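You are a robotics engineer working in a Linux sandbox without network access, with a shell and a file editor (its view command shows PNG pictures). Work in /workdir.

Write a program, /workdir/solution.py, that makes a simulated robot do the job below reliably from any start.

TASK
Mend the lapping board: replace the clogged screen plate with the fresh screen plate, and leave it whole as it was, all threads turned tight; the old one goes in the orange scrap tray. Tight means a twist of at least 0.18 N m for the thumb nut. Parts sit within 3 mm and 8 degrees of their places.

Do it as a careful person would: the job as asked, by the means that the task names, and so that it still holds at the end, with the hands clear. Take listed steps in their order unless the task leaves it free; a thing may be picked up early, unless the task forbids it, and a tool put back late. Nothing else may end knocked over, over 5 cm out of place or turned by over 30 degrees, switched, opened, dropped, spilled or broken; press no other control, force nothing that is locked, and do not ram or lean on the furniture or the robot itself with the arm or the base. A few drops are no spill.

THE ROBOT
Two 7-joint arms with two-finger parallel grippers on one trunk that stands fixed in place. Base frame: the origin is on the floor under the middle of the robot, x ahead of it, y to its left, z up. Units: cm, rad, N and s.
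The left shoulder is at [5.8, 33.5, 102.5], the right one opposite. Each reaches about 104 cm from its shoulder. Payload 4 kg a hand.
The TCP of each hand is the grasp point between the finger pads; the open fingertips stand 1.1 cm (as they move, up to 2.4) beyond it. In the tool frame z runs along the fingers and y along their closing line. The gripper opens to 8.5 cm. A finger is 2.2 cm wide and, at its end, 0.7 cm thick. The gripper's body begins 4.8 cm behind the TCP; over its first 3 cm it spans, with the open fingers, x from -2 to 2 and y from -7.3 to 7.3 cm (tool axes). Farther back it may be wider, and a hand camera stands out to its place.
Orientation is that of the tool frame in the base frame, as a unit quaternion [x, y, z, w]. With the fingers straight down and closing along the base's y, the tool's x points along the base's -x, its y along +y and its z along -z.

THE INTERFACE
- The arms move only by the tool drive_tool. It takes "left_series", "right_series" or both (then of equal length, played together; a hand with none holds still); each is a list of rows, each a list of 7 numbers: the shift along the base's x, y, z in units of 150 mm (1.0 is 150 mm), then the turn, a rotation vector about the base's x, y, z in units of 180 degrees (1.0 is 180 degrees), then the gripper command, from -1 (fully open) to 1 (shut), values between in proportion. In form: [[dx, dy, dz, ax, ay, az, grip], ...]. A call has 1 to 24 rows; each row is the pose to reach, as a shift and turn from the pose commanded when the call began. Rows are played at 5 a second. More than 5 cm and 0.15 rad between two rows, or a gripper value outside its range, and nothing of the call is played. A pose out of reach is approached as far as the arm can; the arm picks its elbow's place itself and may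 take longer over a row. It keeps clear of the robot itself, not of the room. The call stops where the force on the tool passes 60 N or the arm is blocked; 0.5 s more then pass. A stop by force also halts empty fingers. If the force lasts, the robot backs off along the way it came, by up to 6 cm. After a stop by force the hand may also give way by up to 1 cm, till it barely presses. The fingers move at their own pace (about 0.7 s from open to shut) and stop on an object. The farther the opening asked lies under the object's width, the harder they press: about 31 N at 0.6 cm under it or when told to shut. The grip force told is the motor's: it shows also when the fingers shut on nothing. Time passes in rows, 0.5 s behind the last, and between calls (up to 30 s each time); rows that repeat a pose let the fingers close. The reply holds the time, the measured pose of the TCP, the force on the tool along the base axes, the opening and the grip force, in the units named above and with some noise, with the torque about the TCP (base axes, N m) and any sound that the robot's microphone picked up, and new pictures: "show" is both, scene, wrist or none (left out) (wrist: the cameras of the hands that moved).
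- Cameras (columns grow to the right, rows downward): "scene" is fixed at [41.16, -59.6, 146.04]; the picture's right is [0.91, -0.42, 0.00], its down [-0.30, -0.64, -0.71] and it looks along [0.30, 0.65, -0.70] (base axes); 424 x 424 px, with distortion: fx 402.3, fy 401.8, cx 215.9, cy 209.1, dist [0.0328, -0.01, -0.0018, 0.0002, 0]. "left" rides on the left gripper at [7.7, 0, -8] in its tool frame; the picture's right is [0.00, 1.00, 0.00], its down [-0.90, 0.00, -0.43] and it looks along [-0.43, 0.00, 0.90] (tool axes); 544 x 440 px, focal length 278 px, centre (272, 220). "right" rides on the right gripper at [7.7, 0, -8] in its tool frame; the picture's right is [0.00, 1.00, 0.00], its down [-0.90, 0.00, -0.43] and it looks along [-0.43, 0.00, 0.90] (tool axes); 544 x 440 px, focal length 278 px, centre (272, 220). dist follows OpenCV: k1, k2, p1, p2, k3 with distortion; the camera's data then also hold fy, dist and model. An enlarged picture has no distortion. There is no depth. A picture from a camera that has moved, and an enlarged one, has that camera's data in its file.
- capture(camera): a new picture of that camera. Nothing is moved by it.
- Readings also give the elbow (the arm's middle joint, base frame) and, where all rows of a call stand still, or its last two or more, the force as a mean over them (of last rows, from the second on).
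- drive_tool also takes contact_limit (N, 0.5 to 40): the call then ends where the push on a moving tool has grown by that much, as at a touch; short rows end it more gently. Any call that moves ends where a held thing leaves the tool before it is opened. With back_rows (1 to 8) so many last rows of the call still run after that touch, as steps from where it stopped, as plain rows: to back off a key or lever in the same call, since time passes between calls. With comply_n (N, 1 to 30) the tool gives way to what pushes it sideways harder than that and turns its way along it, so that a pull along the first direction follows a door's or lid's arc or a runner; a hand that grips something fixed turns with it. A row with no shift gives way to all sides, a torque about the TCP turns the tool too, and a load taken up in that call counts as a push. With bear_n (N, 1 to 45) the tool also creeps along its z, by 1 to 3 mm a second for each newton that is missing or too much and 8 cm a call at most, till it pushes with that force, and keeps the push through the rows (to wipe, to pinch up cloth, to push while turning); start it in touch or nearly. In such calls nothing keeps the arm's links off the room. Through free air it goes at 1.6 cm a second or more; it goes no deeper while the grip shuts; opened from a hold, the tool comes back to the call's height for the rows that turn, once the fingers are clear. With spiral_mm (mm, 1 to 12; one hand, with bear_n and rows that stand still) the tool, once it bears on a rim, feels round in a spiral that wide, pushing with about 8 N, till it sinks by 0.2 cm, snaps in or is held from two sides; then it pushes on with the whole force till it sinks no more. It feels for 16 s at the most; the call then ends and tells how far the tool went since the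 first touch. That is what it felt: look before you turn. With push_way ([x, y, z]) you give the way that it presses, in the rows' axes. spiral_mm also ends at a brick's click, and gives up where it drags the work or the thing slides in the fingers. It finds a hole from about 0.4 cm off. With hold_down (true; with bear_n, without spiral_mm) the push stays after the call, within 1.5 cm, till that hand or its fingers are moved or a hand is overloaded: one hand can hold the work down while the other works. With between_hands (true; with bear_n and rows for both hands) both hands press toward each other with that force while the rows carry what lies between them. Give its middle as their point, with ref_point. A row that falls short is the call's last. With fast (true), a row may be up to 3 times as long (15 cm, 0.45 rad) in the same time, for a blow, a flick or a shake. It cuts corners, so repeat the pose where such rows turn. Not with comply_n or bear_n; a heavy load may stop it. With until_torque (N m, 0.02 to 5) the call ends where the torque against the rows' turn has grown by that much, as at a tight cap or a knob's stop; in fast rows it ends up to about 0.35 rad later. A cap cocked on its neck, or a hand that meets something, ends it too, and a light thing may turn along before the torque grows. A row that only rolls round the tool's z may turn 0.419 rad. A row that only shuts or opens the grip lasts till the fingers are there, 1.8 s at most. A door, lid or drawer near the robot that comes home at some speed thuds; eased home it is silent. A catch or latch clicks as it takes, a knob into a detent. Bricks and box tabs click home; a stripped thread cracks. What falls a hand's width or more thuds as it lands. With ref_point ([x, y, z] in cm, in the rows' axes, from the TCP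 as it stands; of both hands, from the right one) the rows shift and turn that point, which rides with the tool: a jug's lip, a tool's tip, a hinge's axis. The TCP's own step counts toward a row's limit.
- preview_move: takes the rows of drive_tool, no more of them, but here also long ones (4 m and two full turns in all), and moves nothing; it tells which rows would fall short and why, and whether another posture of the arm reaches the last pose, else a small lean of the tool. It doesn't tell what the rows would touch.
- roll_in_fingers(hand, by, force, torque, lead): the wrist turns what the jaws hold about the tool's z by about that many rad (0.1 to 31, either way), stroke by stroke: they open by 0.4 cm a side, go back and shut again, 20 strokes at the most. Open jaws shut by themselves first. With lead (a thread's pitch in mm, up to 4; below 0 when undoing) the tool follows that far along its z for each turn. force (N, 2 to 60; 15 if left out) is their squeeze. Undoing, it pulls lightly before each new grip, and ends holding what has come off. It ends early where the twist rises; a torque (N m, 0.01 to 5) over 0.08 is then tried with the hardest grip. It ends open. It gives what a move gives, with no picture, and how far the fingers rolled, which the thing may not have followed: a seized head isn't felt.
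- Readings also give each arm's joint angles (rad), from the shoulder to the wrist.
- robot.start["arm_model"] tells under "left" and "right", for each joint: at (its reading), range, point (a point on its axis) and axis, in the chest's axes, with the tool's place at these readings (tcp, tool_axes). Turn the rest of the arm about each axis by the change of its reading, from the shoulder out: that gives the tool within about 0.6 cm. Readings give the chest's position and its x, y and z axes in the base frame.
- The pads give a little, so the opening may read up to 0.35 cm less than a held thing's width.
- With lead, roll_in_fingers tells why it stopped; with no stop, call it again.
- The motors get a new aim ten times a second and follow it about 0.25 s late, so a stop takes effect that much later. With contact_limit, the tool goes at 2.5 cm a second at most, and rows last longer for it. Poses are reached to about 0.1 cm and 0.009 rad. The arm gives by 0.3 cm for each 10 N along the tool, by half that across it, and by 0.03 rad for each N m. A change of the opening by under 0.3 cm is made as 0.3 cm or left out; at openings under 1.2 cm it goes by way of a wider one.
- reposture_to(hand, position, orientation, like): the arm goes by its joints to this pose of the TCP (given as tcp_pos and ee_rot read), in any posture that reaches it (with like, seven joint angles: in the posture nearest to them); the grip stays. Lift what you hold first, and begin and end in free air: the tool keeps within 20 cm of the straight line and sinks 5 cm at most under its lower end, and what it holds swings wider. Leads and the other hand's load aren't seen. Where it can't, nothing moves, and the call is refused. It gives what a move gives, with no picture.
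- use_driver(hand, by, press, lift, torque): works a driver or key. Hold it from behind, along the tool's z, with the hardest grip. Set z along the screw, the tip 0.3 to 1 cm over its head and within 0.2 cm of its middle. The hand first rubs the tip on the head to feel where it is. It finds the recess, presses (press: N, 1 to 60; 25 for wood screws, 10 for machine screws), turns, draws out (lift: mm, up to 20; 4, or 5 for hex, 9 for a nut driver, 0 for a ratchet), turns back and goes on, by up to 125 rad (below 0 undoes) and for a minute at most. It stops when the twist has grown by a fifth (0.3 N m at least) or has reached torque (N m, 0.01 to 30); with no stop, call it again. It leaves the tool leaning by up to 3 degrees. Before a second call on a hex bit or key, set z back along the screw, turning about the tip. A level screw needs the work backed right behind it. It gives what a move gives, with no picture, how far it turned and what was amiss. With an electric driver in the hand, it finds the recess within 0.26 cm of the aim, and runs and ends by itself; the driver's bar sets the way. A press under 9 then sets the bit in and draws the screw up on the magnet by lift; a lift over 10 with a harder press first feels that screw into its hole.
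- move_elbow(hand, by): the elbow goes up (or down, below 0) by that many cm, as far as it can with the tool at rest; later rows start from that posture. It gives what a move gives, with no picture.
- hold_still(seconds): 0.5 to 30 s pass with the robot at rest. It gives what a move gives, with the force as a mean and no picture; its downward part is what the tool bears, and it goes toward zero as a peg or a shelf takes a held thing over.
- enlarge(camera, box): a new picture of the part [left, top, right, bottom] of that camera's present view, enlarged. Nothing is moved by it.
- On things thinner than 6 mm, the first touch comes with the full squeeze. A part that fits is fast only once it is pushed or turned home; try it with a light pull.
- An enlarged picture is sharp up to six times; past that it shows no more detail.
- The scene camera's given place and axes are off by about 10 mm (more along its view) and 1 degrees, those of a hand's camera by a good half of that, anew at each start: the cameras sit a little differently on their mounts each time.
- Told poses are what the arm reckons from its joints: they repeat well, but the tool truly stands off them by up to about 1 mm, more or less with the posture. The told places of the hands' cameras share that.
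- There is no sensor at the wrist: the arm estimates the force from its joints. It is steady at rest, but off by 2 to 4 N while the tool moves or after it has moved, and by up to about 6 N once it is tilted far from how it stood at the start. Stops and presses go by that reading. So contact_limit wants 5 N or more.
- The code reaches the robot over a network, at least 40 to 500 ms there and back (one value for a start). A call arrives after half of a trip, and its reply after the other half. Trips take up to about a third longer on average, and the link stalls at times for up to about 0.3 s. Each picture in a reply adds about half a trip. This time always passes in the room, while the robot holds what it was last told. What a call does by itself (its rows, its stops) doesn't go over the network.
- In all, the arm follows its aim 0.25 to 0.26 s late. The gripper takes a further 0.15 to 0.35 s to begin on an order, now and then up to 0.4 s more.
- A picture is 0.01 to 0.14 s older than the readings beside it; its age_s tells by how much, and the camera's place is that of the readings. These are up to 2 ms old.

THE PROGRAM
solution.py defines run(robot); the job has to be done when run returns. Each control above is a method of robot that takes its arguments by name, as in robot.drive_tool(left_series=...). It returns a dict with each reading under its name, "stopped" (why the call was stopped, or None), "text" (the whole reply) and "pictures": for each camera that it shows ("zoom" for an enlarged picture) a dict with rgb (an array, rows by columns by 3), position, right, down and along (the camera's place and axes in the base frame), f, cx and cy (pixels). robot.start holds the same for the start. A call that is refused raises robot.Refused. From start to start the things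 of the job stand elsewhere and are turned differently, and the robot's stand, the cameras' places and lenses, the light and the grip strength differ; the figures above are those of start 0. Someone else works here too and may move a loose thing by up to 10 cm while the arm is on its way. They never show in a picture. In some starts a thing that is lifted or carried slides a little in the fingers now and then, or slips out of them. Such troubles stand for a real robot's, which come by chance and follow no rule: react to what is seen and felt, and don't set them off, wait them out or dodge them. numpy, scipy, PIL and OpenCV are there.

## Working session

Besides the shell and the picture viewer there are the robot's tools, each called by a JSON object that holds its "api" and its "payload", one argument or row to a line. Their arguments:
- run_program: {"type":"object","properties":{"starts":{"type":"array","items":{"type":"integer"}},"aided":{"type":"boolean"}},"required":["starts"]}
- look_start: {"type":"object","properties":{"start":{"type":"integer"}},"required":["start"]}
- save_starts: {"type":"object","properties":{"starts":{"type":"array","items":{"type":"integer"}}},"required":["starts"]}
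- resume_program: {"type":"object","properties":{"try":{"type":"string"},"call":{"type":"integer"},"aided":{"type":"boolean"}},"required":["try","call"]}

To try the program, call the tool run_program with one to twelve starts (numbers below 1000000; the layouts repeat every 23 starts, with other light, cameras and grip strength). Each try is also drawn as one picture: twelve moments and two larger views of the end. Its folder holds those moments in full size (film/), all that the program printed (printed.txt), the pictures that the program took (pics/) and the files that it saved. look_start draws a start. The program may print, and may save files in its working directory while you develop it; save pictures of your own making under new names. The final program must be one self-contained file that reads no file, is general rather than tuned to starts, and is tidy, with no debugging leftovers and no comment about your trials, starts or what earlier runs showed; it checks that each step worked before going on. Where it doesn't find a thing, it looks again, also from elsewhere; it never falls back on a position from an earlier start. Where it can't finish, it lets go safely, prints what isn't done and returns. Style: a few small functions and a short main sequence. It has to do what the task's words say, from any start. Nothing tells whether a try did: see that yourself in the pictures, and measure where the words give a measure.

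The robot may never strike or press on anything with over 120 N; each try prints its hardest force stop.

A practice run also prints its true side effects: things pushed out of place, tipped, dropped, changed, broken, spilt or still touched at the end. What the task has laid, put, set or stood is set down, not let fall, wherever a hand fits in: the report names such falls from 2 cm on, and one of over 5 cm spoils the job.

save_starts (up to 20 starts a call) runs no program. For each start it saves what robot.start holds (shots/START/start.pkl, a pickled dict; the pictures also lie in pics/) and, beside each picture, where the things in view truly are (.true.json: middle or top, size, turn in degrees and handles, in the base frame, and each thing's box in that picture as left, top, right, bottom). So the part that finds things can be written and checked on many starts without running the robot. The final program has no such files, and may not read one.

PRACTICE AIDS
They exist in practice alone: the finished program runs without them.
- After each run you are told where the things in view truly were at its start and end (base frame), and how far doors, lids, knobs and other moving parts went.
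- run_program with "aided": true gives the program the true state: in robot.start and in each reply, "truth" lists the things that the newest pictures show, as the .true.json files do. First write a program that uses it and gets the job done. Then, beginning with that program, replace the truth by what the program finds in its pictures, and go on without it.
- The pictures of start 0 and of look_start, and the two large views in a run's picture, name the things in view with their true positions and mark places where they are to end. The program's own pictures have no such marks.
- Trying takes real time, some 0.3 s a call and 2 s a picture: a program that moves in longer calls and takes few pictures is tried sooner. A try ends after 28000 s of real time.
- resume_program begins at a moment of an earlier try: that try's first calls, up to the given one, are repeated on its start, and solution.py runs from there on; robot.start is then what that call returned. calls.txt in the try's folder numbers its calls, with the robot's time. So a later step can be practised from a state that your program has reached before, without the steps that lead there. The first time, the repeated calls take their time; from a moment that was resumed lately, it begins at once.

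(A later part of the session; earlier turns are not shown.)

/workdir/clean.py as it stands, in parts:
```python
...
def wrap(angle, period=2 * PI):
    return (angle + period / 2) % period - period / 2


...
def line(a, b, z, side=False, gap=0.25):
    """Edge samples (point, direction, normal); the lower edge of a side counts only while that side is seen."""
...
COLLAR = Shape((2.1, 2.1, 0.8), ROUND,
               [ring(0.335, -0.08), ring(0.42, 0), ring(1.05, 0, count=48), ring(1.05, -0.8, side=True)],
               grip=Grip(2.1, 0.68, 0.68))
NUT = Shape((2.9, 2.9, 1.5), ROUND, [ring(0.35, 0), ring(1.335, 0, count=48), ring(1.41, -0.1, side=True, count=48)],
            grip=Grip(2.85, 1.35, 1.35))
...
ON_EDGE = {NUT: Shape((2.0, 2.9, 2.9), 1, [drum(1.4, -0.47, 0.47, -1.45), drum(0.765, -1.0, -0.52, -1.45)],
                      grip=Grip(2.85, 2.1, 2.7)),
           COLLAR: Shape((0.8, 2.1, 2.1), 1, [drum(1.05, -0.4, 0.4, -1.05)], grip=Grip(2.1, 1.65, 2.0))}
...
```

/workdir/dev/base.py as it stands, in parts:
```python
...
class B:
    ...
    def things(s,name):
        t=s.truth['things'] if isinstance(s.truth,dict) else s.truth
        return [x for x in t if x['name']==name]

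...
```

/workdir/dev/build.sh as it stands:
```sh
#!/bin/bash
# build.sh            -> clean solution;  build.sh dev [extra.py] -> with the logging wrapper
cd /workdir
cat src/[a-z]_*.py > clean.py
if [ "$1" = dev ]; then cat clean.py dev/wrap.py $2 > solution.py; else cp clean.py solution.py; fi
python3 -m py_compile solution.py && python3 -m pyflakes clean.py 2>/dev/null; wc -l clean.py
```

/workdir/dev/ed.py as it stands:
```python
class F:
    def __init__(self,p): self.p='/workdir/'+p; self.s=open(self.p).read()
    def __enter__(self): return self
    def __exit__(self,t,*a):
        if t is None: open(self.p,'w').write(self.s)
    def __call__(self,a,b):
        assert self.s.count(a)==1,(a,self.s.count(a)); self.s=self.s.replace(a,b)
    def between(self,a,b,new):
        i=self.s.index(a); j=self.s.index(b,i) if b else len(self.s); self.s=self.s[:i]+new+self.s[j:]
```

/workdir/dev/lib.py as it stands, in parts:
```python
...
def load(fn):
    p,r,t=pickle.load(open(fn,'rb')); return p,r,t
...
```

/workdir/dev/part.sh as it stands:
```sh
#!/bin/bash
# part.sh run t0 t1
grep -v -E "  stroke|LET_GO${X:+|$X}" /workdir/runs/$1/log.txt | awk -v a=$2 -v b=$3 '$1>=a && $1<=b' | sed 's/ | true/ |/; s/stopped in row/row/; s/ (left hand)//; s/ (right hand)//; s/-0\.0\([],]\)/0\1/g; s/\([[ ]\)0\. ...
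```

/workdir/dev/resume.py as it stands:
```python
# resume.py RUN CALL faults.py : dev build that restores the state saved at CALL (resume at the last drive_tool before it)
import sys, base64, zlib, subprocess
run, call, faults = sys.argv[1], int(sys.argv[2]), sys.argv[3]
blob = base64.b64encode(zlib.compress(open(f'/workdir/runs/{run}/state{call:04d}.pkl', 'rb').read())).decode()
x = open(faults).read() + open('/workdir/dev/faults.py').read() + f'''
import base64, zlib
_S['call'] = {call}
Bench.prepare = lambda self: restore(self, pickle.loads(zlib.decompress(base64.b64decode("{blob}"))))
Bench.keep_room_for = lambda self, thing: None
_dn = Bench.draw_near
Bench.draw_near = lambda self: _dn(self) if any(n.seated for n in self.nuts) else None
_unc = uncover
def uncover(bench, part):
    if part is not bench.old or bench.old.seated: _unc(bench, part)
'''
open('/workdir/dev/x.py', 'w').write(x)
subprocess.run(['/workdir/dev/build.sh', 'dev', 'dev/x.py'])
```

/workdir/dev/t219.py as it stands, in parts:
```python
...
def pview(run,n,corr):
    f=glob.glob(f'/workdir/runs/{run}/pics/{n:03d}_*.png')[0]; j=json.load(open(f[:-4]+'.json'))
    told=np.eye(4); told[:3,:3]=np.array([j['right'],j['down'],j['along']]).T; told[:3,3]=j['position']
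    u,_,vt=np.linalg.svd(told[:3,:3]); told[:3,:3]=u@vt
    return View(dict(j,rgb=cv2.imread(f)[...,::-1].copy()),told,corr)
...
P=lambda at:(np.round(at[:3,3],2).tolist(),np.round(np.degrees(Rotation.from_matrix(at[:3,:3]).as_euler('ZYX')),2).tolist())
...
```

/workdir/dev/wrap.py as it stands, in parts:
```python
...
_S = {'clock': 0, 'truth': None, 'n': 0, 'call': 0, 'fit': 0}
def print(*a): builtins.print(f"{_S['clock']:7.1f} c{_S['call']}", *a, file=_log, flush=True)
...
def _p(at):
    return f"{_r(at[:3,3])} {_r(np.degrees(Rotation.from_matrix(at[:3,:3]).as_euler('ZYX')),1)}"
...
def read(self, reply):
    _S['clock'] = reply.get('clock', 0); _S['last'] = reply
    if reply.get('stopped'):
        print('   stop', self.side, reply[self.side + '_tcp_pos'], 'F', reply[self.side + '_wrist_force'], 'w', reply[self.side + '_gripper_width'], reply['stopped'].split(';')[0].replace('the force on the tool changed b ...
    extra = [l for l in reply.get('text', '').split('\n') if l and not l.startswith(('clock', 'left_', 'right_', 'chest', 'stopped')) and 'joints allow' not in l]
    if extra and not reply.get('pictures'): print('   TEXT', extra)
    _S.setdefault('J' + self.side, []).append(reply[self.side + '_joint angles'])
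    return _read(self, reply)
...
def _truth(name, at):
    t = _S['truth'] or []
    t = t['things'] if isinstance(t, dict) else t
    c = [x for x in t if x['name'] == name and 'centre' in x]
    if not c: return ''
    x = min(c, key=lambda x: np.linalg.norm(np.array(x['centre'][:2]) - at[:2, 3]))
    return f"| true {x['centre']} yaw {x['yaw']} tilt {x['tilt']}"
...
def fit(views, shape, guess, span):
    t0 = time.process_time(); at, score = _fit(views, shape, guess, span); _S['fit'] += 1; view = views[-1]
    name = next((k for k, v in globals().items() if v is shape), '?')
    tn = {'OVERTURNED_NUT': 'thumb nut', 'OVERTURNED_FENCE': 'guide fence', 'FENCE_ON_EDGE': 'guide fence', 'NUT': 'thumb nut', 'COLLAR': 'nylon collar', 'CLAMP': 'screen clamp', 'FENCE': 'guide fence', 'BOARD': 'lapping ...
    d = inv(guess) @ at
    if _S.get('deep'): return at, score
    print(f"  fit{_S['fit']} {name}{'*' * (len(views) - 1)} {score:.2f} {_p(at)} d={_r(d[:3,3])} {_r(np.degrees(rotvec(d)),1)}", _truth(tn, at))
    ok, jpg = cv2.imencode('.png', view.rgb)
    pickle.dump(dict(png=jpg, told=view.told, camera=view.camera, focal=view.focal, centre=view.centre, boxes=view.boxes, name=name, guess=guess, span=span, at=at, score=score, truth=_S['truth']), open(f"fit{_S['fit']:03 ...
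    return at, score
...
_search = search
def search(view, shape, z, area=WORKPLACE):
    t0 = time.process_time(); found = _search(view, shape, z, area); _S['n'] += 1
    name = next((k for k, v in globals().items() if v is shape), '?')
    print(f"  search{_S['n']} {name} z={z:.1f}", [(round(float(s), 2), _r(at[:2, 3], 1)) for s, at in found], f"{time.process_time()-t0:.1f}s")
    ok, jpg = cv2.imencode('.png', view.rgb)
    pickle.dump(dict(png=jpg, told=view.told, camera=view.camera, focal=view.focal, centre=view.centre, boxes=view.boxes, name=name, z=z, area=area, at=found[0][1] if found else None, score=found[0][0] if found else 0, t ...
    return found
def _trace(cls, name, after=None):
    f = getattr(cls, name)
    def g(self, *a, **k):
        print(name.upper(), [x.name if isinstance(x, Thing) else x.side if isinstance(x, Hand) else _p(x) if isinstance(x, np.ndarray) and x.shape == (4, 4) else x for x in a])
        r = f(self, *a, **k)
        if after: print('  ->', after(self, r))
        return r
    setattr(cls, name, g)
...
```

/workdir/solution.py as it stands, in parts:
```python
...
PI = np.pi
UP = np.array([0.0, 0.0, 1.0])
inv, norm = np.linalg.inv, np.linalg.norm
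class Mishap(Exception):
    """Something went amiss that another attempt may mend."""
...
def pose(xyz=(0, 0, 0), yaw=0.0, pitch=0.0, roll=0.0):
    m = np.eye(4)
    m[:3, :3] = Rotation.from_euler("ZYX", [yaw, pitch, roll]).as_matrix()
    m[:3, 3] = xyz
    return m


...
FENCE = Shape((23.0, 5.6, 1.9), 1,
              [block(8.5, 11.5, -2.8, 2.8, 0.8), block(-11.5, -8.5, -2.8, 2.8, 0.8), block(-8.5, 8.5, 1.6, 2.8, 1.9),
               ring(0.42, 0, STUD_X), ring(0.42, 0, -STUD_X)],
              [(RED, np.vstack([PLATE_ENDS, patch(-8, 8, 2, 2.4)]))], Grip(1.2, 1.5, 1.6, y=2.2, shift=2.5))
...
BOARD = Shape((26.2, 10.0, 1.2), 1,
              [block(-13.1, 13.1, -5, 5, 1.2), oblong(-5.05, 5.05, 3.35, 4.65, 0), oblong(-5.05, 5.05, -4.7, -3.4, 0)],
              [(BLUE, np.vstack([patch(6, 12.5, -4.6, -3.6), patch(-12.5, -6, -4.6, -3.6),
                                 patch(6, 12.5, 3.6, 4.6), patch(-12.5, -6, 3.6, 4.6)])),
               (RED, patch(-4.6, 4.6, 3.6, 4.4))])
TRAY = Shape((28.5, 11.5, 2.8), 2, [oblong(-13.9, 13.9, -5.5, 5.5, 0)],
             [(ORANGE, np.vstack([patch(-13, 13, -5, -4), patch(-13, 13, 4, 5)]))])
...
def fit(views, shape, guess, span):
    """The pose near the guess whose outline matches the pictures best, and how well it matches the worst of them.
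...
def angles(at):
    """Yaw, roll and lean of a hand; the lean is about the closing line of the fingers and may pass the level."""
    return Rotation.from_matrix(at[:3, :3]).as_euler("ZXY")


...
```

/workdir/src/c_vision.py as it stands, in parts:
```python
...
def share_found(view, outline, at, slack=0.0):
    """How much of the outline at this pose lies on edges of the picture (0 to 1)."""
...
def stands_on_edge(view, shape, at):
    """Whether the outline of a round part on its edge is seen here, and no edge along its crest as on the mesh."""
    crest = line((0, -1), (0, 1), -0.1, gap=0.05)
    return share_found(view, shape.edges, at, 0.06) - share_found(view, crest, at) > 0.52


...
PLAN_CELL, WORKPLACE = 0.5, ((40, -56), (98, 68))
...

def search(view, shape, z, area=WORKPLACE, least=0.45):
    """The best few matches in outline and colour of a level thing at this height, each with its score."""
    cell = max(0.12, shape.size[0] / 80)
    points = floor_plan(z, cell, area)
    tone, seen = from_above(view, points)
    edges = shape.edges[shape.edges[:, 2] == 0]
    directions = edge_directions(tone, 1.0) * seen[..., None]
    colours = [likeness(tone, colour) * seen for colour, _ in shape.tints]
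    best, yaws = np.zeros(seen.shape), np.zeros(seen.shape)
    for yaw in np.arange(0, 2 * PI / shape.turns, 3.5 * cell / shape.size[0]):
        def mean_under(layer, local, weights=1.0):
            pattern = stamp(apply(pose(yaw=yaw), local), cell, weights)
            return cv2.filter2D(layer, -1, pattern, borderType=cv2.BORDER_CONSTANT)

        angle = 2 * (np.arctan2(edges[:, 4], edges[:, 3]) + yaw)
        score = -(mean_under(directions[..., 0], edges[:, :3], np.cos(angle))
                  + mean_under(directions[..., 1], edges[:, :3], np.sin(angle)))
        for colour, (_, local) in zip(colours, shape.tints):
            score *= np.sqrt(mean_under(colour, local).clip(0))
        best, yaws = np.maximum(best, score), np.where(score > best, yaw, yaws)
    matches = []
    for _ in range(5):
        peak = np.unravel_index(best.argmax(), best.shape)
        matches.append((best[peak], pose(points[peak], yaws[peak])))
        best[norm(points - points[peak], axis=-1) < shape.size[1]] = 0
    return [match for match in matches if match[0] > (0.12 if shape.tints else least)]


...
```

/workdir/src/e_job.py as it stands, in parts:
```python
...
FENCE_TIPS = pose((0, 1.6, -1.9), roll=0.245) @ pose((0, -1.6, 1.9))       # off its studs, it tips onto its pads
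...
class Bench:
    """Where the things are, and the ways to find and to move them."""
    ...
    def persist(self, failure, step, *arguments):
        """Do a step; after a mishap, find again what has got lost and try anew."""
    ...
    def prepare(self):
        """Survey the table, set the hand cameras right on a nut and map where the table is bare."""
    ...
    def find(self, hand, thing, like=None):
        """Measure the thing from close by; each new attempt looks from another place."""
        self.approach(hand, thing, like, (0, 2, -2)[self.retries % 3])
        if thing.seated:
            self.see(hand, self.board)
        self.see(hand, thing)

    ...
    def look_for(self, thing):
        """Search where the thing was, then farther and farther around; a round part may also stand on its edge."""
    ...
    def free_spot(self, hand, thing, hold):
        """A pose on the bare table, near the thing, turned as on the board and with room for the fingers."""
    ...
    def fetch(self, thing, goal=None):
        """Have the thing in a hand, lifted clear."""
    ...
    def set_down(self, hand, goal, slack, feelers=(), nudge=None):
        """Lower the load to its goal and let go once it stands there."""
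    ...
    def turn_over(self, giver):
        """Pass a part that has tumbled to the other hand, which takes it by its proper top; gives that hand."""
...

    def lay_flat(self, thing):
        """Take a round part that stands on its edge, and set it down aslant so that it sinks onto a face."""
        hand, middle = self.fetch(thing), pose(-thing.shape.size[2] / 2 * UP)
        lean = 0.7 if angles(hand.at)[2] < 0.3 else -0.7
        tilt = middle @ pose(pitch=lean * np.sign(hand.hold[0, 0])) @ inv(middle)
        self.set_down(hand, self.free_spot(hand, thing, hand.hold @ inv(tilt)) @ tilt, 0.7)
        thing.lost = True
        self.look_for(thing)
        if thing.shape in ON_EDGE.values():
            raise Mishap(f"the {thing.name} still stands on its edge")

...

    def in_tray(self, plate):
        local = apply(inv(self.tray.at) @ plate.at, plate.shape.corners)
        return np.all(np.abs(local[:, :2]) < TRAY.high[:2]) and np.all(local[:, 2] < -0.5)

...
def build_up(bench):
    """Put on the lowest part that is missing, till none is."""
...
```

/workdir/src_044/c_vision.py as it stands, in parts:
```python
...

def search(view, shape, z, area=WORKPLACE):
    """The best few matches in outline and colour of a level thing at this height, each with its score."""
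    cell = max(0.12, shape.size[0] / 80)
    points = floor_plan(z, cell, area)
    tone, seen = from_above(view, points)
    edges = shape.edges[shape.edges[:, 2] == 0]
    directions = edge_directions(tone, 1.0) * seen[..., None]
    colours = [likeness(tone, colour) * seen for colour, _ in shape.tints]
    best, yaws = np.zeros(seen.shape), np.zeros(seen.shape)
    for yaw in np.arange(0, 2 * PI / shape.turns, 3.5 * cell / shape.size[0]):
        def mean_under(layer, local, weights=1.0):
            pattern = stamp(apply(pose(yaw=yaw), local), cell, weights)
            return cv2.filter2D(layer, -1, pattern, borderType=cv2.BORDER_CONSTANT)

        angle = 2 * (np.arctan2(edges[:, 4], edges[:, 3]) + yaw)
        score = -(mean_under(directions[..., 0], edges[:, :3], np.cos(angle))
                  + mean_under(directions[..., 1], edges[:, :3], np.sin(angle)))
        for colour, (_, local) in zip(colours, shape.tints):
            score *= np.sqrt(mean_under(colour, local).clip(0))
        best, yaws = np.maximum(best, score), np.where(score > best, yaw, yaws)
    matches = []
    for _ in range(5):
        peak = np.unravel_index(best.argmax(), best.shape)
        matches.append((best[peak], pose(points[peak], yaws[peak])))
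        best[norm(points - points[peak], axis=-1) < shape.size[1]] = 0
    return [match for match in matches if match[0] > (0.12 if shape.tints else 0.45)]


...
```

```bash
cd /workdir && sed -i 's/share_found(view, crest, at) > 0.52/share_found(view, crest, at) > 0.48/' src/c_vision.py && tail -6 runs/045_start219/calls.txt && python3 - <<'EOF'
import pickle, numpy as np
st=pickle.load(open('/workdir/runs/039_start219/state0286.pkl','rb')); th=pickle.load(open('/workdir/runs/045_start219/things.pkl','rb'))['things']
T=[]
for (n,at),(old,seated) in zip(th,st['things']):
    print(n,at[:3,3].round(1),seated); T.append((at,seated))
st['things']=T; st['hand']=1
pickle.dump(st,open('/workdir/runs/045_start219/state0425.pkl','wb'))
EOF
cat > dev/edgelog.py <<'EOF'
for _k, _n in ((NUT, 'NUT_E'), (COLLAR, 'COLLAR_E')): globals()[_n] = ON_EDGE[_k]
_trace(Bench, 'lay_flat', lambda s, r: f"NOTE laid flat: {[(t.name, _p(t.at), next(k for k, v in globals().items() if v is t.shape and k[0] != '_')) for t in s.stack if t.kind in ON_EDGE and not t.seated]}")
_coe = Bench.confirm_on_edge
def confirm_on_edge(self, hand, thing, sighting):
    _S['deep'] = True
    try: r = _coe(self, hand, thing, sighting)
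    finally: _S['deep'] = False
    print('NOTE on edge?', thing.name, _p(sighting.at), '->', r and _p(r.at), r and _truth(thing.name, r.at)); return r
Bench.confirm_on_edge = confirm_on_edge
_soe = stands_on_edge
def stands_on_edge(view, shape, at):
    print(f"   merit {share_found(view, shape.edges, at, 0.06):.2f} - {share_found(view, line((0, -1), (0, 1), -0.1, gap=0.05), at):.2f}", _p(at)); return _soe(view, shape, at)
EOF
python3 - <<'EOF'
s=open('/workdir/dev/wrap.py').read()
s=s.replace("def search(view, shape, z, area=WORKPLACE):","def search(view, shape, z, area=WORKPLACE, least=0.45):").replace("_search(view, shape, z, area)","_search(view, shape, z, area, least)")
s=s.replace("tn = {'OVERTURNED_NUT'","tn = {'NUT_E': 'thumb nut', 'COLLAR_E': 'nylon collar', 'OVERTURNED_NUT'").replace("if v is shape), '?')","if v is shape and k[0] != '_'), '?')")
open('/workdir/dev/wrap.py','w').write(s+open('/workdir/dev/edgelog.py').read())
EOF
cat > dev/x12.py <<'EOF'

DROPS, SKIPS, BLIND, SHIFTS = {}, [], [], {}
def mend(bench):
    bench.prepare()
    for t in (bench.fresh, bench.clamps[1], bench.collars[1], *bench.nuts): t.lost = True
    build_up(bench)
EOF
python3 dev/resume.py 045_start219 425 dev/x12.py
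```

```text
420 965.2 s drive_tool
421 965.4 s capture
422 967.5 s drive_tool
423 967.8 s capture
424 969.7 s drive_tool
425 973.3 s drive_tool
lapping board [71.6 11.4 75.2] False
scrap tray [ 69.5 -20.   76.8] False
clogged screen plate [ 69.2 -20.1  75.2] False
stud [74.6 20.9 81. ] True
stud [68.7  1.8 81. ] True
fresh screen plate [71.5 11.3 79.6] False
screen clamp [83.  11.1 75.2] False
screen clamp [78.5 -8.  76.8] False
guide fence [58.7 16.1 75.4] False
nylon collar [64.  32.5 74.8] False
thumb nut [59.  33.5 76.9] False
nylon collar [64.5 -8.5 76.1] False
thumb nut [59.5 -2.  76.9] False
1426 clean.py
```

{"api": "resume_program", "payload": {
  "try": "045_start219",
  "call": 425,
  "aided": true
}}

```text
start 219: the program ran to its end; ended at 2538 s after 630 calls; force stops 0; side effects: none; picture: runs/046_start219/film.png
truly, at the start (base frame, cm): lapping board middle [71.5, 11.3, 77.5], turned -107.0 degrees; fresh screen plate middle [77.6, 37.7, 75.6], turned -17.0 degrees; guide fence middle [71.5, 11.3, 78.0], turned -107.0 degrees; screen clamp middle [74.5, 20.9, 77.6], turned -107.0 degrees; nylon collar middle [74.5, 20.9, 79.4], turned -107.0 degrees; screen clamp middle [68.6, 1.8, 77.6], turned -107.0 degrees; nylon collar middle [68.6, 1.8, 79.4], turned -107.0 degrees; thumb nut middle [74.5, 20.9, 80.5], turned -107.0 degrees; thumb nut middle [68.6, 1.8, 80.5], turned -107.0 degrees; clogged screen plate middle [71.5, 11.3, 76.6], turned -107.0 degrees; orange scrap tray top [69.5, -20.0, 74.4], turned -90.0 degrees; scrap tray middle [69.5, -20.0, 75.4], turned -90.0 degrees; wax band pattern middle [64.9, -38.7, 76.3], turned -90.0 degrees; wax signet pattern middle [69.5, -38.7, 76.4], turned -90.0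 degrees; wax band pattern middle [64.9, -42.9, 76.3], turned -90.0 degrees; wax bezel pattern middle [74.1, -38.7, 76.6], turned -90.0 degrees
truly, at the end (base frame, cm): lapping board middle [71.5, 11.3, 77.5], turned -107.0 degrees; fresh screen plate middle [71.5, 11.3, 76.6], turned -107.0 degrees; guide fence middle [71.6, 11.4, 78.0], turned -107.0 degrees; screen clamp middle [74.5, 20.9, 77.6], turned -107.0 degrees; nylon collar middle [74.5, 20.8, 79.4], turned -95.0 degrees; screen clamp middle [68.5, 1.7, 77.6], turned 74.0 degrees; nylon collar middle [68.5, 1.7, 79.4], turned -19.0 degrees; thumb nut middle [74.5, 20.9, 80.5], turned -3.0 degrees; thumb nut middle [68.6, 1.8, 80.5], turned -26.0 degrees; clogged screen plate middle [69.2, -20.1, 74.8], turned 180.0 degrees; orange scrap tray top [69.5, -20.0, 74.4], turned -90.0 degrees; wax band pattern middle [64.9, -42.9, 76.3], turned -90.0 degrees; wax band pattern middle [64.9, -38.7, 76.3], turned -90.0 degrees; wax signet pattern middle [69.5, -42.9, 76.4], turned -90.0 degrees; wax signet pattern middle [69.5, -38.7, 76.4], turned -90.0 degrees; pattern block middle [69.5, -45.0, 74.8], turned -90.0 degrees
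```

```bash
cd /workdir && X="  fit|  search|STAND|  ->  *[lr]|seen " W=230 dev/part.sh 046_start219 0 9999 | head -150
```

```text
  973.3 c425 LOOK_FOR ['fresh screen plate']
  983.6 c431   deep35 FRESH_PLATE 0.77 [71.56,10.97,79.53] [72.6,-13.2,0.8] 14.5s 
  983.6 c431 LOOK_FOR ['screen clamp']
 1013.1 c439   deep62 CLAMP 0.84 [77.09,-6.77,75.19] [66.4,-0.4,-1.1] 6.9s 
 1013.1 c439 LOOK_FOR ['thumb nut']
 1038.0 c451   deep90 NUT 0.00 [58.92,33.77,75.17] [16.6,0,0] 8.5s 
 1038.0 c451   deep116 OVERTURNED_NUT 0.23 [58.55,33.99,76.26] [16.6,0,0] 7.6s 
 1095.8 c475    merit 0.84 - 0.08 [58.73,33.97,76.9] [164.4,0,0]
 1101.5 c477    merit 0.84 - 0.08 [58.75,33.95,76.83] [163.8,0,0]
 1101.5 c477    merit 0.78 - 0.12 [58.75,33.95,76.83] [163.8,0,0]
 1101.5 c477 NOTE on edge? thumb nut [58.73,33.95,76.0] [16.6,0,0] -> [58.75,33.95,76.83] [163.8,0,0] 
 1101.5 c477 LOOK_FOR ['nylon collar']
 1117.7 c487   deep159 COLLAR 0.26 [59.22,-2.3,75.93] [11.5,0,0] 10.9s 
 1195.2 c523    merit 0.84 - 0.03 [64.23,-8.44,76.1] [-27.9,0,0]
 1201.2 c525    merit 0.82 - 0.03 [64.22,-8.44,75.89] [-27.8,0,0]
 1201.2 c525    merit 0.86 - 0.03 [64.22,-8.44,75.89] [-27.8,0,0]
 1201.2 c525 NOTE on edge? nylon collar [64.27,-8.37,75.3] [22.9,0,0] -> [64.22,-8.44,75.89] [-27.8,0,0] 
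 1201.2 c525 LOOK_FOR ['thumb nut']
 1209.6 c531   deep202 NUT 0.28 [59.66,-1.72,75.54] [8.3,0,0] 7.4s 
 1209.6 c531   deep228 OVERTURNED_NUT 0.25 [59.24,-2.8,74.92] [-12.1,-27.1,36.9] 6.3s 
 1237.8 c539   deep255 NUT 0.26 [59.01,-2.41,76.69] [17.1,27.1,13.2] 7.9s 
 1237.8 c539   deep281 OVERTURNED_NUT 0.25 [59.0,-2.18,75.84] [8.3,0,0] 6.9s 
 1267.3 c547   deep308 NUT 0.27 [59.77,-1.83,76.49] [8.3,0,0] 8.7s 
 1267.3 c547   deep334 OVERTURNED_NUT 0.26 [58.78,-2.31,75.2] [8.3,0,0] 7.3s 
 1291.8 c553   deep361 NUT 0.28 [59.65,-1.76,75.57] [8.3,0,0] 8.5s 
 1291.8 c553   deep387 OVERTURNED_NUT 0.26 [58.75,-2.27,74.94] [8.3,0,0] 6.6s 
 1320.4 c561   deep414 NUT 0.25 [58.7,33.9,74.76] [31.7,-24.9,-26.5] 8.4s 
 1320.4 c561   deep440 OVERTURNED_NUT 0.22 [58.65,33.97,76.31] [16.6,0,0] 6.8s 
 1341.0 c565   deep467 NUT 0.24 [59.21,-2.08,75.0] [8.3,0,0] 8.9s 
 1341.0 c565   deep493 OVERTURNED_NUT 0.24 [59.16,-2.41,77.45] [8.3,0,0] 7.8s 
 1405.8 c589    merit 0.77 - 0.10 [59.0,-1.96,76.9] [-158.7,0,0]
 1411.8 c591    merit 0.75 - 0.10 [59.0,-1.96,76.89] [-158.2,0,0]
 1411.8 c591    merit 0.77 - 0.18 [59.0,-1.96,76.89] [-158.2,0,0]
 1411.8 c591 NOTE on edge? thumb nut [58.75,-1.19,76.0] [8.3,0,0] -> [59.0,-1.96,76.89] [-158.2,0,0] 
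 1411.8 c591 MOUNT ['fresh screen plate']
 1411.8 c591   plan fresh screen plate left [-0.82,0,1.1] [0,11.5,0] 0.0s
 1432.7 c601 TAKE ['fresh screen plate','[1.06,0,-0.94] [0,-11.5,0]']
 1455.2 c614 HANGS_UP []
 1457.5 c616   -> in fresh screen plate [71.53,11.33,80.58] [72.9,0.4,-0.2] hand [71.27,10.48,81.81] [72.7,10.8,-0.2]
 1461.3 c617    stop left [71.24,10.44,78.09] F [0.2,0.1,-2.8] w 5.6 row 12: contact
 1462.7 c618   -> [71.24,10.43,78.09] [72.6,10.9,-0.1]
 1465.9 c622 MOUNT ['screen clamp']
 1465.9 c622   plan screen clamp left [-0.8,0,1.51] [180.0,20.1,0] 0.0s
 1480.6 c627 TAKE ['screen clamp','[-0.28,0,-1.71] [180.0,20.1,0]']
 1500.1 c640    stop left [73.81,21.15,83.6] F [0.4,0.6,-2.0] w 2.8 row 6: contact
 1503.2 c641    stop left [73.77,21.06,79.7] F [-1.0,2.9,0.5] w 2.8 row 12: contact
 1505.8 c643   -> [73.83,21.24,79.69] [162.8,20.3,0]
 1509.0 c647 MOUNT ['screen clamp']
 1509.0 c647   plan screen clamp right [-0.8,0,1.51] [180.0,20.1,0] 0.0s
 1531.2 c657 TAKE ['screen clamp','[-0.32,0,-1.71] [180.0,20.1,0]']
 1533.5 c659    stop right [76.72,-7.58,78.77] F [-0.1,-1.2,0.5] w 0.0 row 6: the held thing left the tool
 1533.5 c659 Trying again: the screen clamp has left the fingers.
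 1534.9 c660   -> [76.71,-7.59,78.81] [-113.4,20.5,1.1]
 1534.9 c660 LOOK_FOR ['screen clamp']
 1545.3 c667   deep553 CLAMP 0.86 [77.06,-6.76,75.1] [66.2,-0.7,-1.0] 6.6s | [77.0,-6.8,74.6] yaw 157.0 tilt 180
 1545.3 c667 MOUNT ['screen clamp']
 1545.3 c667   plan screen clamp right [-0.8,0,1.58] [0,-20.1,0] 0.0s
 1571.4 c675 TAKE ['screen clamp','[0.19,0,-1.75] [0,20.1,0]']
 1601.3 c689    stop right [67.9,2.05,79.75] F [-1.0,0.4,0.9] w 2.8 row 16: contact
 1603.7 c691   -> [67.76,1.86,79.75] [-16.5,-19.9,0.3]
 1607.0 c695 MOUNT ['guide fence']
 1607.0 c695   plan guide fence right [-1.16,2.2,0.99] [0,34.4,0] 0.0s
 1621.8 c700 TAKE ['guide fence','[1.54,-2.2,-0.16] [0,-34.4,0]']
 1631.2 c707 SLID guide fence hand-frame [0.23,-0.02,-0.14] [0,2.2,-0.1]
 1644.3 c714 HANGS_UP []
 1646.9 c716   -> in guide fence [71.53,11.41,80.69] [-107.1,0.1,-0.3] hand [74.05,12.05,81.87] [-107.2,32.2,-0.3]
 1649.6 c717    stop right [74.06,12.02,80.24] F [0,-0.4,1.9] w 1.2 row 7: contact
 1651.0 c718   -> [74.05,12.01,80.22] [-107.3,32.4,-0.4]
 1654.3 c722 MOUNT ['nylon collar']
 1654.3 c722   plan nylon collar left [0,0,1.68] [150.0,0,0] 0.1s
 1671.9 c729 TAKE ['nylon collar','[0,0,-1.69] [-150.0,0,0]']
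 1692.7 c742    stop left [74.54,20.81,81.45] F [0.5,1.4,-1.7] w 2.05 row 11: contact
 1694.2 c743   -> [74.54,20.8,81.45] [163.1,-0.1,0.2]
 1697.3 c747 MOUNT ['thumb nut']
 1697.3 c747 PARK ['thumb nut']
 1697.3 c747 LAY_FLAT ['thumb nut']
 1697.3 c747   plan thumb nut left [0,0,0.22] [0,0,0] 0.0s
 1713.9 c755 TAKE ['thumb nut','[0.01,0,-0.28] [0,0,0]']
 1719.7 c757   spot thumb nut [58.5,34.0,76.9] [67.5,0,0]
 1733.3 c762    stop left [58.85,34.99,76.68] F [0.9,1.2,0.5] w 2.88 row 24: contact
 1734.7 c763   -> [58.85,34.99,76.67] [67.6,40.0,-0.1]
 1734.7 c763 LOOK_FOR ['thumb nut']
 1746.4 c770   deep610 NUT 0.57 [59.34,35.12,74.97] [16.6,0,0] 8.3s | [59.2,35.2,74.7] yaw -104.0 tilt 180
 1746.4 c770   deep636 OVERTURNED_NUT 0.79 [59.34,35.12,75.45] [16.6,0,0] 7.5s 
 1746.4 c770   -> NOTE laid flat: [('thumb nut','[59.34,35.12,75.45] [16.6,0,0]','OVERTURNED_NUT'),('nylon collar','[64.22,-8.44,75.89] [-27.8,0,0]','COLLAR_E'),('thumb nut','[59.0,-1.96,76.89] [-158.2,0,0]','NUT_E')]
 1746.4 c770   plan thumb nut left [0,0,0.99] [150.0,0,0] 0.1s
 1777.9 c778 TAKE ['thumb nut','[-0.03,0,-0.93] [-150.0,0,0]']
 1783.5 c780 TURN_OVER ['left']
 1813.4 c792   -> [64.01,1.7,100.06] [-0.2,-45.3,-89.8] [-0.087,1.07,-0.176,1.333,-1.463,1.459,-1.532]
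 1813.4 c792 TAKE ['thumb nut','[0,0,-0.97] [-120.0,0,0]']
 1815.6 c794   -> [64.0,1.69,100.02] [-0.1,-45.2,-90.0] [-0.087,1.07,-0.176,1.333,-1.463,1.459,-1.532]
 1832.4 c799   spot thumb nut [56.5,6.0,75.5] [75.0,0,0]
 1848.8 c806    stop right [56.54,5.95,76.58] F [0.1,-0.2,0.7] w 2.88 row 24: contact
 1850.2 c807   -> [56.55,5.95,76.58] [-164.9,0.1,-0.2]
 1853.6 c810   plan thumb nut left [0,0,0.97] [90.0,0,0] 0.1s
 1876.1 c820 TAKE ['thumb nut','[-0.02,0,-0.98] [-90.0,0,0]']
 1895.8 c833    stop left [74.53,20.89,82.85] F [0.7,2.0,1.0] w 2.88 row 7: contact
 1897.2 c834   -> [74.52,20.89,82.84] [162.8,-0.2,0]
 1900.2 c838 TIGHTEN ['thumb nut']
 2027.6 c859    stop left [74.52,20.86,82.22] F [2.4,1.4,-1.9] w 4.33 the twist at the wrist rose to the torque asked for
 2027.6 c859    TEXT ['fingers rolled: 5.463','strokes: 4']
 2039.9 c860    stop left [74.51,20.86,82.22] F [1.0,0.9,-2.7] w 4.2 the twist at the wrist rose to the torque asked for
 2039.9 c860    TEXT ['fingers rolled: 0.017','strokes: 2']
 2042.9 c864 MOUNT ['nylon collar']
 2042.9 c864 PARK ['nylon collar']
 2042.9 c864 LAY_FLAT ['nylon collar']
 2042.9 c864   plan nylon collar left [-0.47,0,0.76] [180.0,11.5,0] 0.0s
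 2055.9 c869 TAKE ['nylon collar','[-0.24,0,-0.8] [-180.0,11.5,0]']
 2061.9 c871   spot nylon collar [66.0,-8.0,76.1] [-15.0,0,0]
 2072.0 c875    stop left [64.59,-7.7,76.37] F [-0.5,2.3,-0.5] w 1.93 row 23: contact
 2073.3 c876    stop left [64.59,-7.71,76.37] F [-0.3,2.0,-0.9] w 1.93 row 3: contact
 2074.7 c877   -> [64.6,-7.7,76.36] [165.0,51.6,-0.1] [1.049,1.072,0.442,1.693,-0.471,-0.349,-0.209]
 2074.7 c877 LOOK_FOR ['nylon collar']
 2090.4 c886   deep684 COLLAR 0.75 [65.03,-7.87,74.71] [22.9,0,0] 10.3s | [65.9,-7.9,83.6] yaw 18.0 tilt 130
 2090.4 c886   -> NOTE laid flat: [('nylon collar','[65.03,-7.87,74.71] [22.9,0,0]','COLLAR'),('thumb nut','[59.0,-1.96,76.89] [-158.2,0,0]','NUT_E')]
 2090.4 c886   plan nylon collar right [0,0,1.77] [180.0,0,0] 0.1s
 2115.6 c894 TAKE ['nylon collar','[-0.06,0,-1.8] [-180.0,0,0]']
 2121.5 c896   spot nylon collar [65.0,-7.5,74.8] [15.0,0,0]
 2135.4 c903    stop right [64.99,-7.44,76.5] F [-0.3,-0.3,0.8] w 2.05 row 24: contact
 2136.8 c904   -> [64.99,-7.43,76.49] [-164.7,0.2,-0.1]
 2140.1 c907   plan nylon collar right [-0.47,0,1.85] [180.0,11.5,0] 0.1s
 2151.1 c912 TAKE ['nylon collar','[-0.16,0,-1.94] [-180.0,11.5,0]']
 2171.5 c925    stop right [68.03,1.67,81.65] F [0.6,-0.1,0.9] w 2.05 row 10: contact
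 2172.9 c926   -> [68.02,1.67,81.65] [-167.7,11.4,-0.1]
 2175.9 c930 MOUNT ['thumb nut']
 2175.9 c930 PARK ['thumb nut']
 2175.9 c930 LAY_FLAT ['thumb nut']
 2175.9 c930   plan thumb nut right [0,0,0.22] [0,0,0] 0.0s
 2192.0 c938 TAKE ['thumb nut','[0.01,0,-0.24] [0,0,0]']
 2197.7 c940   spot thumb nut [59.0,-2.0,76.9] [-157.5,0,0]
 2209.7 c945    stop right [57.99,-2.42,76.55] F [2.4,1.5,-1.7] w 2.8 row 24: contact
 2211.1 c946   -> [58.01,-2.41,76.58] [-157.4,40.1,0]
 2211.1 c946 LOOK_FOR ['thumb nut']
 2221.1 c953   deep726 NUT 0.59 [58.91,-2.06,74.99] [16.6,0,0] 7.3s | [58.9,-2.1,74.7] yaw 96.0 tilt 180
 2221.1 c953   deep752 OVERTURNED_NUT 0.82 [58.91,-2.05,75.46] [16.6,0,0] 6.9s 
 2221.1 c953   -> NOTE laid flat: [('thumb nut','[58.91,-2.05,75.46] [16.6,0,0]','OVERTURNED_NUT')]
 2221.1 c953   plan thumb nut right [0,0,0.98] [180.0,0,0] 0.1s
 2251.1 c961 TAKE ['thumb nut','[0.05,0,-0.97] [-180.0,0,0]']
 2256.6 c963 TURN_OVER ['right']
 2287.6 c975   -> [63.96,-1.68,99.99] [-0.1,-44.9,90.3] [0.035,1.059,0.056,1.34,-1.611,1.606,-1.529]
 2287.6 c975 TAKE ['thumb nut','[0,0,-0.97] [90.0,0,0]']
 2289.7 c977   -> [63.96,-1.69,99.97] [-0.1,-44.9,90.3] [0.033,1.061,0.056,1.34,-1.611,1.606,-1.529]
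 2306.4 c982   spot thumb nut [59.0,4.0,75.5] [-105.0,0,0]
 2322.7 c989    stop left [59.01,3.97,76.64] F [0.6,3.3,-1.2] w 2.85 row 23: contact
 2324.1 c990   -> [59.0,3.97,76.64] [165.1,0.3,-0.2]
 2327.5 c993   plan thumb nut left [0,-0.46,1.14] [-90.0,11.5,0] 0.1s
 2343.1 c1001 TAKE ['thumb nut','[-0.23,0,-1.19] [90.0,0,-11.5]']
 2362.1 c1014    stop left [68.21,1.85,83.54] F [-0.8,1.9,-2.8] w 2.8 row 6: contact
 2363.4 c1015    stop left [68.16,1.87,83.0] F [0.8,2.4,-0.7] w 2.8 row 3: contact
 2364.8 c1016   -> [68.16,1.87,83.0] [162.7,11.8,-0.2]
```

```bash
cd /workdir && cat > /tmp/e6.py <<'EOF'
from ed import F
with F('src/e_job.py') as r:
    r.between('    def lay_flat(','    def in_tray(','''    def put_aside(self, hand, slack, tilt):
        """Set the load, so tilted, on a free spot of the table; a spot where that fails is shunned afterwards."""
        spot = self.free_spot(hand, hand.load, hand.hold @ inv(tilt))
        self.blocked.append(spot)
        self.set_down(hand, spot @ tilt, slack)
        self.blocked.pop()

    def lay_flat(self, hand):
        """Set a round load that stood on its edge down aslant, so that it sinks onto a face, and see how it lies."""
        thing, middle = hand.load, pose(-hand.load.shape.size[2] / 2 * UP)
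        lean = 0.6 if angles(hand.at)[2] < 0.3 else -0.6
        self.put_aside(hand, 0.7, middle @ pose(pitch=lean * np.sign(hand.hold[0, 0])) @ inv(middle))
        thing.lost = True
        self.look_for(thing)
        if thing.shape is not thing.kind:
            raise Mishap(f"the {thing.name} has not come to lie the right way up")

    def park(self, thing):
        """Lay the thing on the table, the right way up."""
        hand = self.fetch(thing)
        if thing.shape in ON_EDGE.values():
            self.lay_flat(hand)
            return
        if thing.shape is not thing.kind:
            hand = self.turn_over(hand)
        self.put_aside(hand, 1.1 if thing.shape.long else 0.5, pose())      # a long part sags, so one end touches early
        if thing.shape is FENCE:
            thing.at = thing.at @ FENCE_TIPS
        self.find(hand, thing, hand.at)

''')
EOF
PYTHONPATH=dev python3 /tmp/e6.py && dev/build.sh && awk 'length>120' solution.py; cp clean_044.py solution.py
cat > dev/mk240.py <<'EOF'
__name__='x'; exec(open('/workdir/dev/t240.py').read())
L,R=pickle.load(open('/workdir/dev/cal240.pkl','rb'))
v=pview(run,590,R); B,s=fit([v],BOARD,pose((69.3,-5.9,75.2),np.radians(-100)),(2,2,0,0,0,.15)); print(P(B),s)
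tr,s=fit([v],TRAY,max(search(v,TRAY,76.8),key=lambda m:m[0])[1],(1,1,0,0,0,.1)); print(P(tr),s)
st=pickle.load(open(sorted(glob.glob('/workdir/runs/032_start194/state*'))[-1],'rb'))
for t in st['things']: print(P(t[0]),t[1])
seat=lambda z,x=0,yaw=0: B@pose((x,0,z-75.2),yaw)
T=[(B,False),st['things'][1],st['things'][2],(seat(81,-10,PI/2),True),(seat(81,10,PI/2),True),(seat(77),True),(seat(78.2,-10,PI/2),True),(seat(78.2,10,PI/2),True),(seat(79),True),
   (seat(79.8,-10,PI/2),True),(seat(81.3,-10,PI/2),True),(seat(79.8,10,PI/2),True),(pose((62.5,-13,83.5)),False)]
st.update(things=T,kept=[],hand=1,hands=[(L,True,4.3,None,(None,None)),(R,True,1.4,None,(None,None))])
pickle.dump(st,open('/workdir/runs/044_start240/state0536.pkl','wb'))
EOF
python3 dev/mk240.py
cat > dev/x13.py <<'EOF'

DROPS, SKIPS, BLIND, SHIFTS = {}, [], [], {}
def mend(bench):
    bench.prepare(); bench.nuts[1].lost = True
    build_up(bench)
    bench.persist("the clogged plate has not stayed in the tray", bench.scrap, bench.old)
EOF
python3 dev/resume.py 044_start240 536 dev/x13.py
```

```text
1430 clean.py
([68.43, -5.06, 75.2], [-98.55, 0.0, 0.0]) 0.6591500528074001
([74.45, -29.62, 76.8], [0.31, 0.0, 0.0]) 0.8561345318519825
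([68.5, -5.23, 75.2], [-98.68, 0.0, 0.0]) False
([74.65, -30.11, 76.8], [-0.02, 0.0, 0.0]) False
([74.55, -30.13, 75.2], [-179.88, 0.0, 0.0]) False
([70.0, 4.66, 81.0], [-8.68, 0.0, 0.0]) True
([66.99, -15.11, 81.0], [-8.68, 0.0, 0.0]) True
([68.5, -5.23, 77.0], [-98.68, 0.0, 0.0]) True
([70.0, 4.66, 78.2], [-8.68, 0.0, 0.0]) True
([66.99, -15.11, 78.2], [-8.68, 0.0, 0.0]) True
([68.5, -5.23, 79.0], [-98.68, 0.0, 0.0]) True
([70.0, 4.66, 79.8], [-8.68, 0.0, 0.0]) True
([70.0, 4.66, 81.3], [-8.68, 0.0, 0.0]) True
([66.99, -15.11, 79.8], [-8.68, 0.0, 0.0]) True
([66.99, -15.13, 81.27], [-8.68, 0.0, 0.0]) True
1430 clean.py
```

{"api": "resume_program", "payload": {
  "try": "044_start240",
  "call": 536,
  "aided": true
}}

```text
start 240: the program ran to its end; ended at 1779 s after 211 calls; force stops 0; side effects: none; picture: runs/047_start240/film.png
truly, at the start (base frame, cm): lapping board middle [69.4, -5.6, 77.5], turned -104.0 degrees; fresh screen plate middle [74.0, 21.0, 75.6], turned -14.0 degrees; guide fence middle [69.4, -5.6, 78.0], turned -104.0 degrees; screen clamp middle [71.8, 4.1, 77.6], turned -104.0 degrees; nylon collar middle [71.8, 4.1, 79.4], turned -104.0 degrees; screen clamp middle [67.0, -15.3, 77.6], turned -104.0 degrees; nylon collar middle [67.0, -15.3, 79.4], turned -104.0 degrees; thumb nut middle [71.8, 4.1, 80.5], turned -104.0 degrees; thumb nut middle [67.0, -15.3, 80.5], turned -104.0 degrees; clogged screen plate middle [69.4, -5.6, 76.6], turned -104.0 degrees; orange scrap tray top [74.5, -30.0, 74.4], turned -90.0 degrees; plate rest middle [74.0, 21.0, 74.6], turned -104.0 degrees
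truly, at the end (base frame, cm): lapping board middle [68.4, -5.2, 77.5], turned -98.0 degrees; fresh screen plate middle [68.4, -5.2, 76.6], turned -98.0 degrees; guide fence middle [68.3, -5.2, 78.0], turned -98.0 degrees; screen clamp middle [69.9, 4.8, 77.6], turned -98.0 degrees; nylon collar middle [69.8, 4.8, 79.4], turned -91.0 degrees; screen clamp middle [66.9, -15.1, 77.6], turned -99.0 degrees; nylon collar middle [66.9, -15.1, 79.4], turned -94.0 degrees; thumb nut middle [69.8, 4.7, 80.5], turned 54.0 degrees; thumb nut middle [66.9, -15.1, 80.5], turned -111.0 degrees; clogged screen plate middle [74.6, -30.1, 74.8], turned -180.0 degrees; orange scrap tray top [74.5, -30.0, 74.4], turned -90.0 degrees; wax band pattern middle [69.9, -48.7, 76.3], turned -90.0 degrees; wax signet pattern middle [74.5, -48.7, 76.4], turned -90.0 degrees; wax signet pattern middle [74.5, -52.9, 76.4], turned -90.0 degrees; wax signet pattern middle [74.5, -57.1, 76.4], turned -90.0 degrees; scrap tray middle [74.5, -30.0, 75.4], turned -90.0 degrees
```

```bash
cd /workdir && X="  fit|  search|STAND|  ->  *[lr]|seen " W=200 dev/part.sh 047_start240 0 9999 | head -70
```

```text
 1206.7 c536 LOOK_FOR ['thumb nut']
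 1213.2 c542   deep27 NUT 0.28 [66.85,-14.92,79.01] [31.2,-19.4,-14.6] 9.0s | [60.4,-12.0,75.5] yaw -105.0 tilt 90
 1213.2 c542   deep53 OVERTURNED_NUT 0.20 [66.75,-15.1,77.61] [24.9,0,0] 7.0s 
 1233.4 c546   deep80 NUT 0.24 [60.77,-12.09,75.47] [24.9,0,0] 8.0s | [60.4,-12.0,75.5] yaw -105.0 tilt 90
 1233.4 c546   deep106 OVERTURNED_NUT 0.22 [60.7,-12.48,77.79] [24.9,0,0] 6.5s 
 1255.2 c552   deep133 NUT 0.25 [60.82,-12.12,75.89] [8.3,0,0] 8.4s | [60.4,-12.0,75.5] yaw -105.0 tilt 90
 1255.2 c552   deep159 OVERTURNED_NUT 0.25 [60.71,-11.48,75.44] [4.7,4.7,-37.4] 7.2s 
 1278.1 c558   deep186 NUT 0.28 [66.94,-14.99,78.96] [22.5,-8.7,-31.4] 8.6s | [60.4,-12.0,75.5] yaw -105.0 tilt 90
 1278.1 c558   deep212 OVERTURNED_NUT 0.21 [66.95,-15.17,77.84] [16.6,0,0] 6.4s 
 1300.5 c564   deep239 NUT 0.34 [67.04,-15.18,81.79] [0,0,0] 8.5s | [60.4,-12.0,75.5] yaw -105.0 tilt 90
 1300.5 c564   deep265 OVERTURNED_NUT 0.22 [66.85,-15.18,82.08] [0,0,0] 6.8s 
 1352.0 c584   deep292 NUT 0.33 [66.83,-14.81,79.04] [24.9,0,0] 8.5s | [60.4,-12.0,75.5] yaw -105.0 tilt 90
 1352.0 c584   deep318 OVERTURNED_NUT 0.22 [66.65,-14.92,76.84] [24.9,0,0] 7.2s 
 1392.8 c598    merit 0.40 - 0.04 [65.97,-14.39,76.9] [175.7,0,0]
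 1392.8 c598 NOTE on edge? thumb nut [67.15,-15.43,76.0] [8.3,0,0] -> None None
 1399.2 c600    merit 0.79 - 0.10 [60.64,-12.02,76.9] [-16.0,0,0]
 1404.4 c602    merit 0.79 - 0.08 [60.64,-11.98,76.95] [-14.2,0,0]
 1404.4 c602    merit 0.66 - 0.07 [60.64,-11.98,76.95] [-14.2,0,0]
 1404.4 c602 NOTE on edge? thumb nut [60.67,-11.95,76.0] [16.6,0,0] -> [60.64,-11.98,76.95] [-14.2,0,0] | [60.4,-12.0,75.5] yaw -105.0 tilt 90
 1404.4 c602 MOUNT ['thumb nut']
 1404.4 c602 PARK ['thumb nut']
 1404.4 c602   plan thumb nut right [0,0,0.22] [180.0,0,0] 0.0s
 1419.6 c610 TAKE ['thumb nut','[0.04,0,-0.24] [-180.0,0,0]']
 1421.5 c612   -> [60.74,-11.95,77.2] [165.2,0,0.2]
 1421.5 c612 Trying again: the thumb nut lies amiss in the fingers.
 1421.5 c612 MOUNT ['thumb nut']
 1421.5 c612 PARK ['thumb nut']
 1421.5 c612   plan thumb nut right [-1.31,0,-0.17] [180.0,34.4,0] 0.0s
 1438.1 c621 TAKE ['thumb nut','[-1.15,0,-0.57] [180.0,34.4,0]']
 1443.5 c623 LAY_FLAT ['right']
 1443.5 c623   spot thumb nut [58.0,-12.0,76.9] [-7.5,0,0]
 1457.2 c630    stop right [57.68,-11.95,77.2] F [-0.5,-1.1,-1.4] w 2.86 row 24: contact
 1458.4 c631   -> [57.7,-11.95,77.22] [172.5,0.2,0.1]
 1458.4 c631 LOOK_FOR ['thumb nut']
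 1466.8 c638   deep377 NUT 0.57 [58.91,-12.27,75.12] [16.6,0,0] 7.2s | [57.8,-12.0,84.1] yaw -152.0 tilt 124
 1466.8 c638   deep403 OVERTURNED_NUT 0.79 [58.91,-12.27,75.61] [16.6,0,0] 6.7s 
 1466.8 c638 Trying again: the thumb nut has not come to lie the right way up.
 1466.8 c638 MOUNT ['thumb nut']
 1466.8 c638 PARK ['thumb nut']
 1466.8 c638   plan thumb nut right [0,0,0.97] [180.0,0,0] 0.1s
 1494.6 c646 TAKE ['thumb nut','[-0.05,0,-1.01] [-180.0,0,0]']
 1500.0 c648 TURN_OVER ['right']
 1529.2 c660   -> [63.97,-1.7,100.04] [-0.5,-45.0,90.1] [-0.265,1.136,-0.534,1.335,-1.227,1.232,-1.58]
 1529.2 c660 TAKE ['thumb nut','[0,0,-0.97] [90.0,0,0]']
 1531.2 c662   -> [63.99,-1.72,100.05] [-0.5,-45.0,90.1] [-0.265,1.136,-0.532,1.333,-1.227,1.232,-1.58]
 1547.2 c667   spot thumb nut [59.5,1.5,75.5] [-105.0,0,0]
 1559.1 c673    stop left [59.48,1.57,81.41] F [-2.3,-0.9,1.0] w 2.79 row 10: contact
 1562.8 c674    stop left [59.56,1.53,76.43] F [-2.3,0.8,1.6] w 2.79 row 15: contact
 1564.1 c675   -> [59.47,1.54,76.42] [164.9,0,0.1]
 1567.3 c678   plan thumb nut right [0,0,0.97] [-60.0,0,0] 0.1s
 1588.7 c688 TAKE ['thumb nut','[-0.01,0,-0.98] [60.0,0,0]']
 1607.0 c701    stop right [66.9,-15.02,82.86] F [-0.7,-1.1,0] w 2.79 row 7: contact
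 1608.5 c702   -> [66.9,-15.02,82.87] [-158.4,0,0.1]
 1611.5 c706 TIGHTEN ['thumb nut']
 1730.8 c725    stop right [66.89,-15.04,82.22] F [0,-0.3,-1.2] w 4.22 the twist at the wrist rose to the torque asked for
 1730.8 c725    TEXT ['fingers rolled: 5.637','strokes: 4']
 1743.4 c726    stop right [66.88,-15.04,82.22] F [-0.2,-0.7,0.4] w 4.22 the twist at the wrist rose to the torque asked for
 1743.4 c726    TEXT ['fingers rolled: 0.017','strokes: 2']
 1746.2 c730 STRAY_PART []
 1768.1 c742 SCRAP ['clogged screen plate']
 1772.4 c745 The board is mended.
 1778.5 c747 joints left [-0.1,0.16,0.06,0.46,-1.61,0.81,-1.9] [1.16,1.08,0.99,1.96,-0.02,1.84,0.77]
 1778.5 c747 joints right [-0.8,0.05,-1.16,0.39,-1.23,0.12,-2.21] [1.14,1.23,1.17,2.18,1.06,1.66,2.4]
 1778.5 c747 END cpu 138
```

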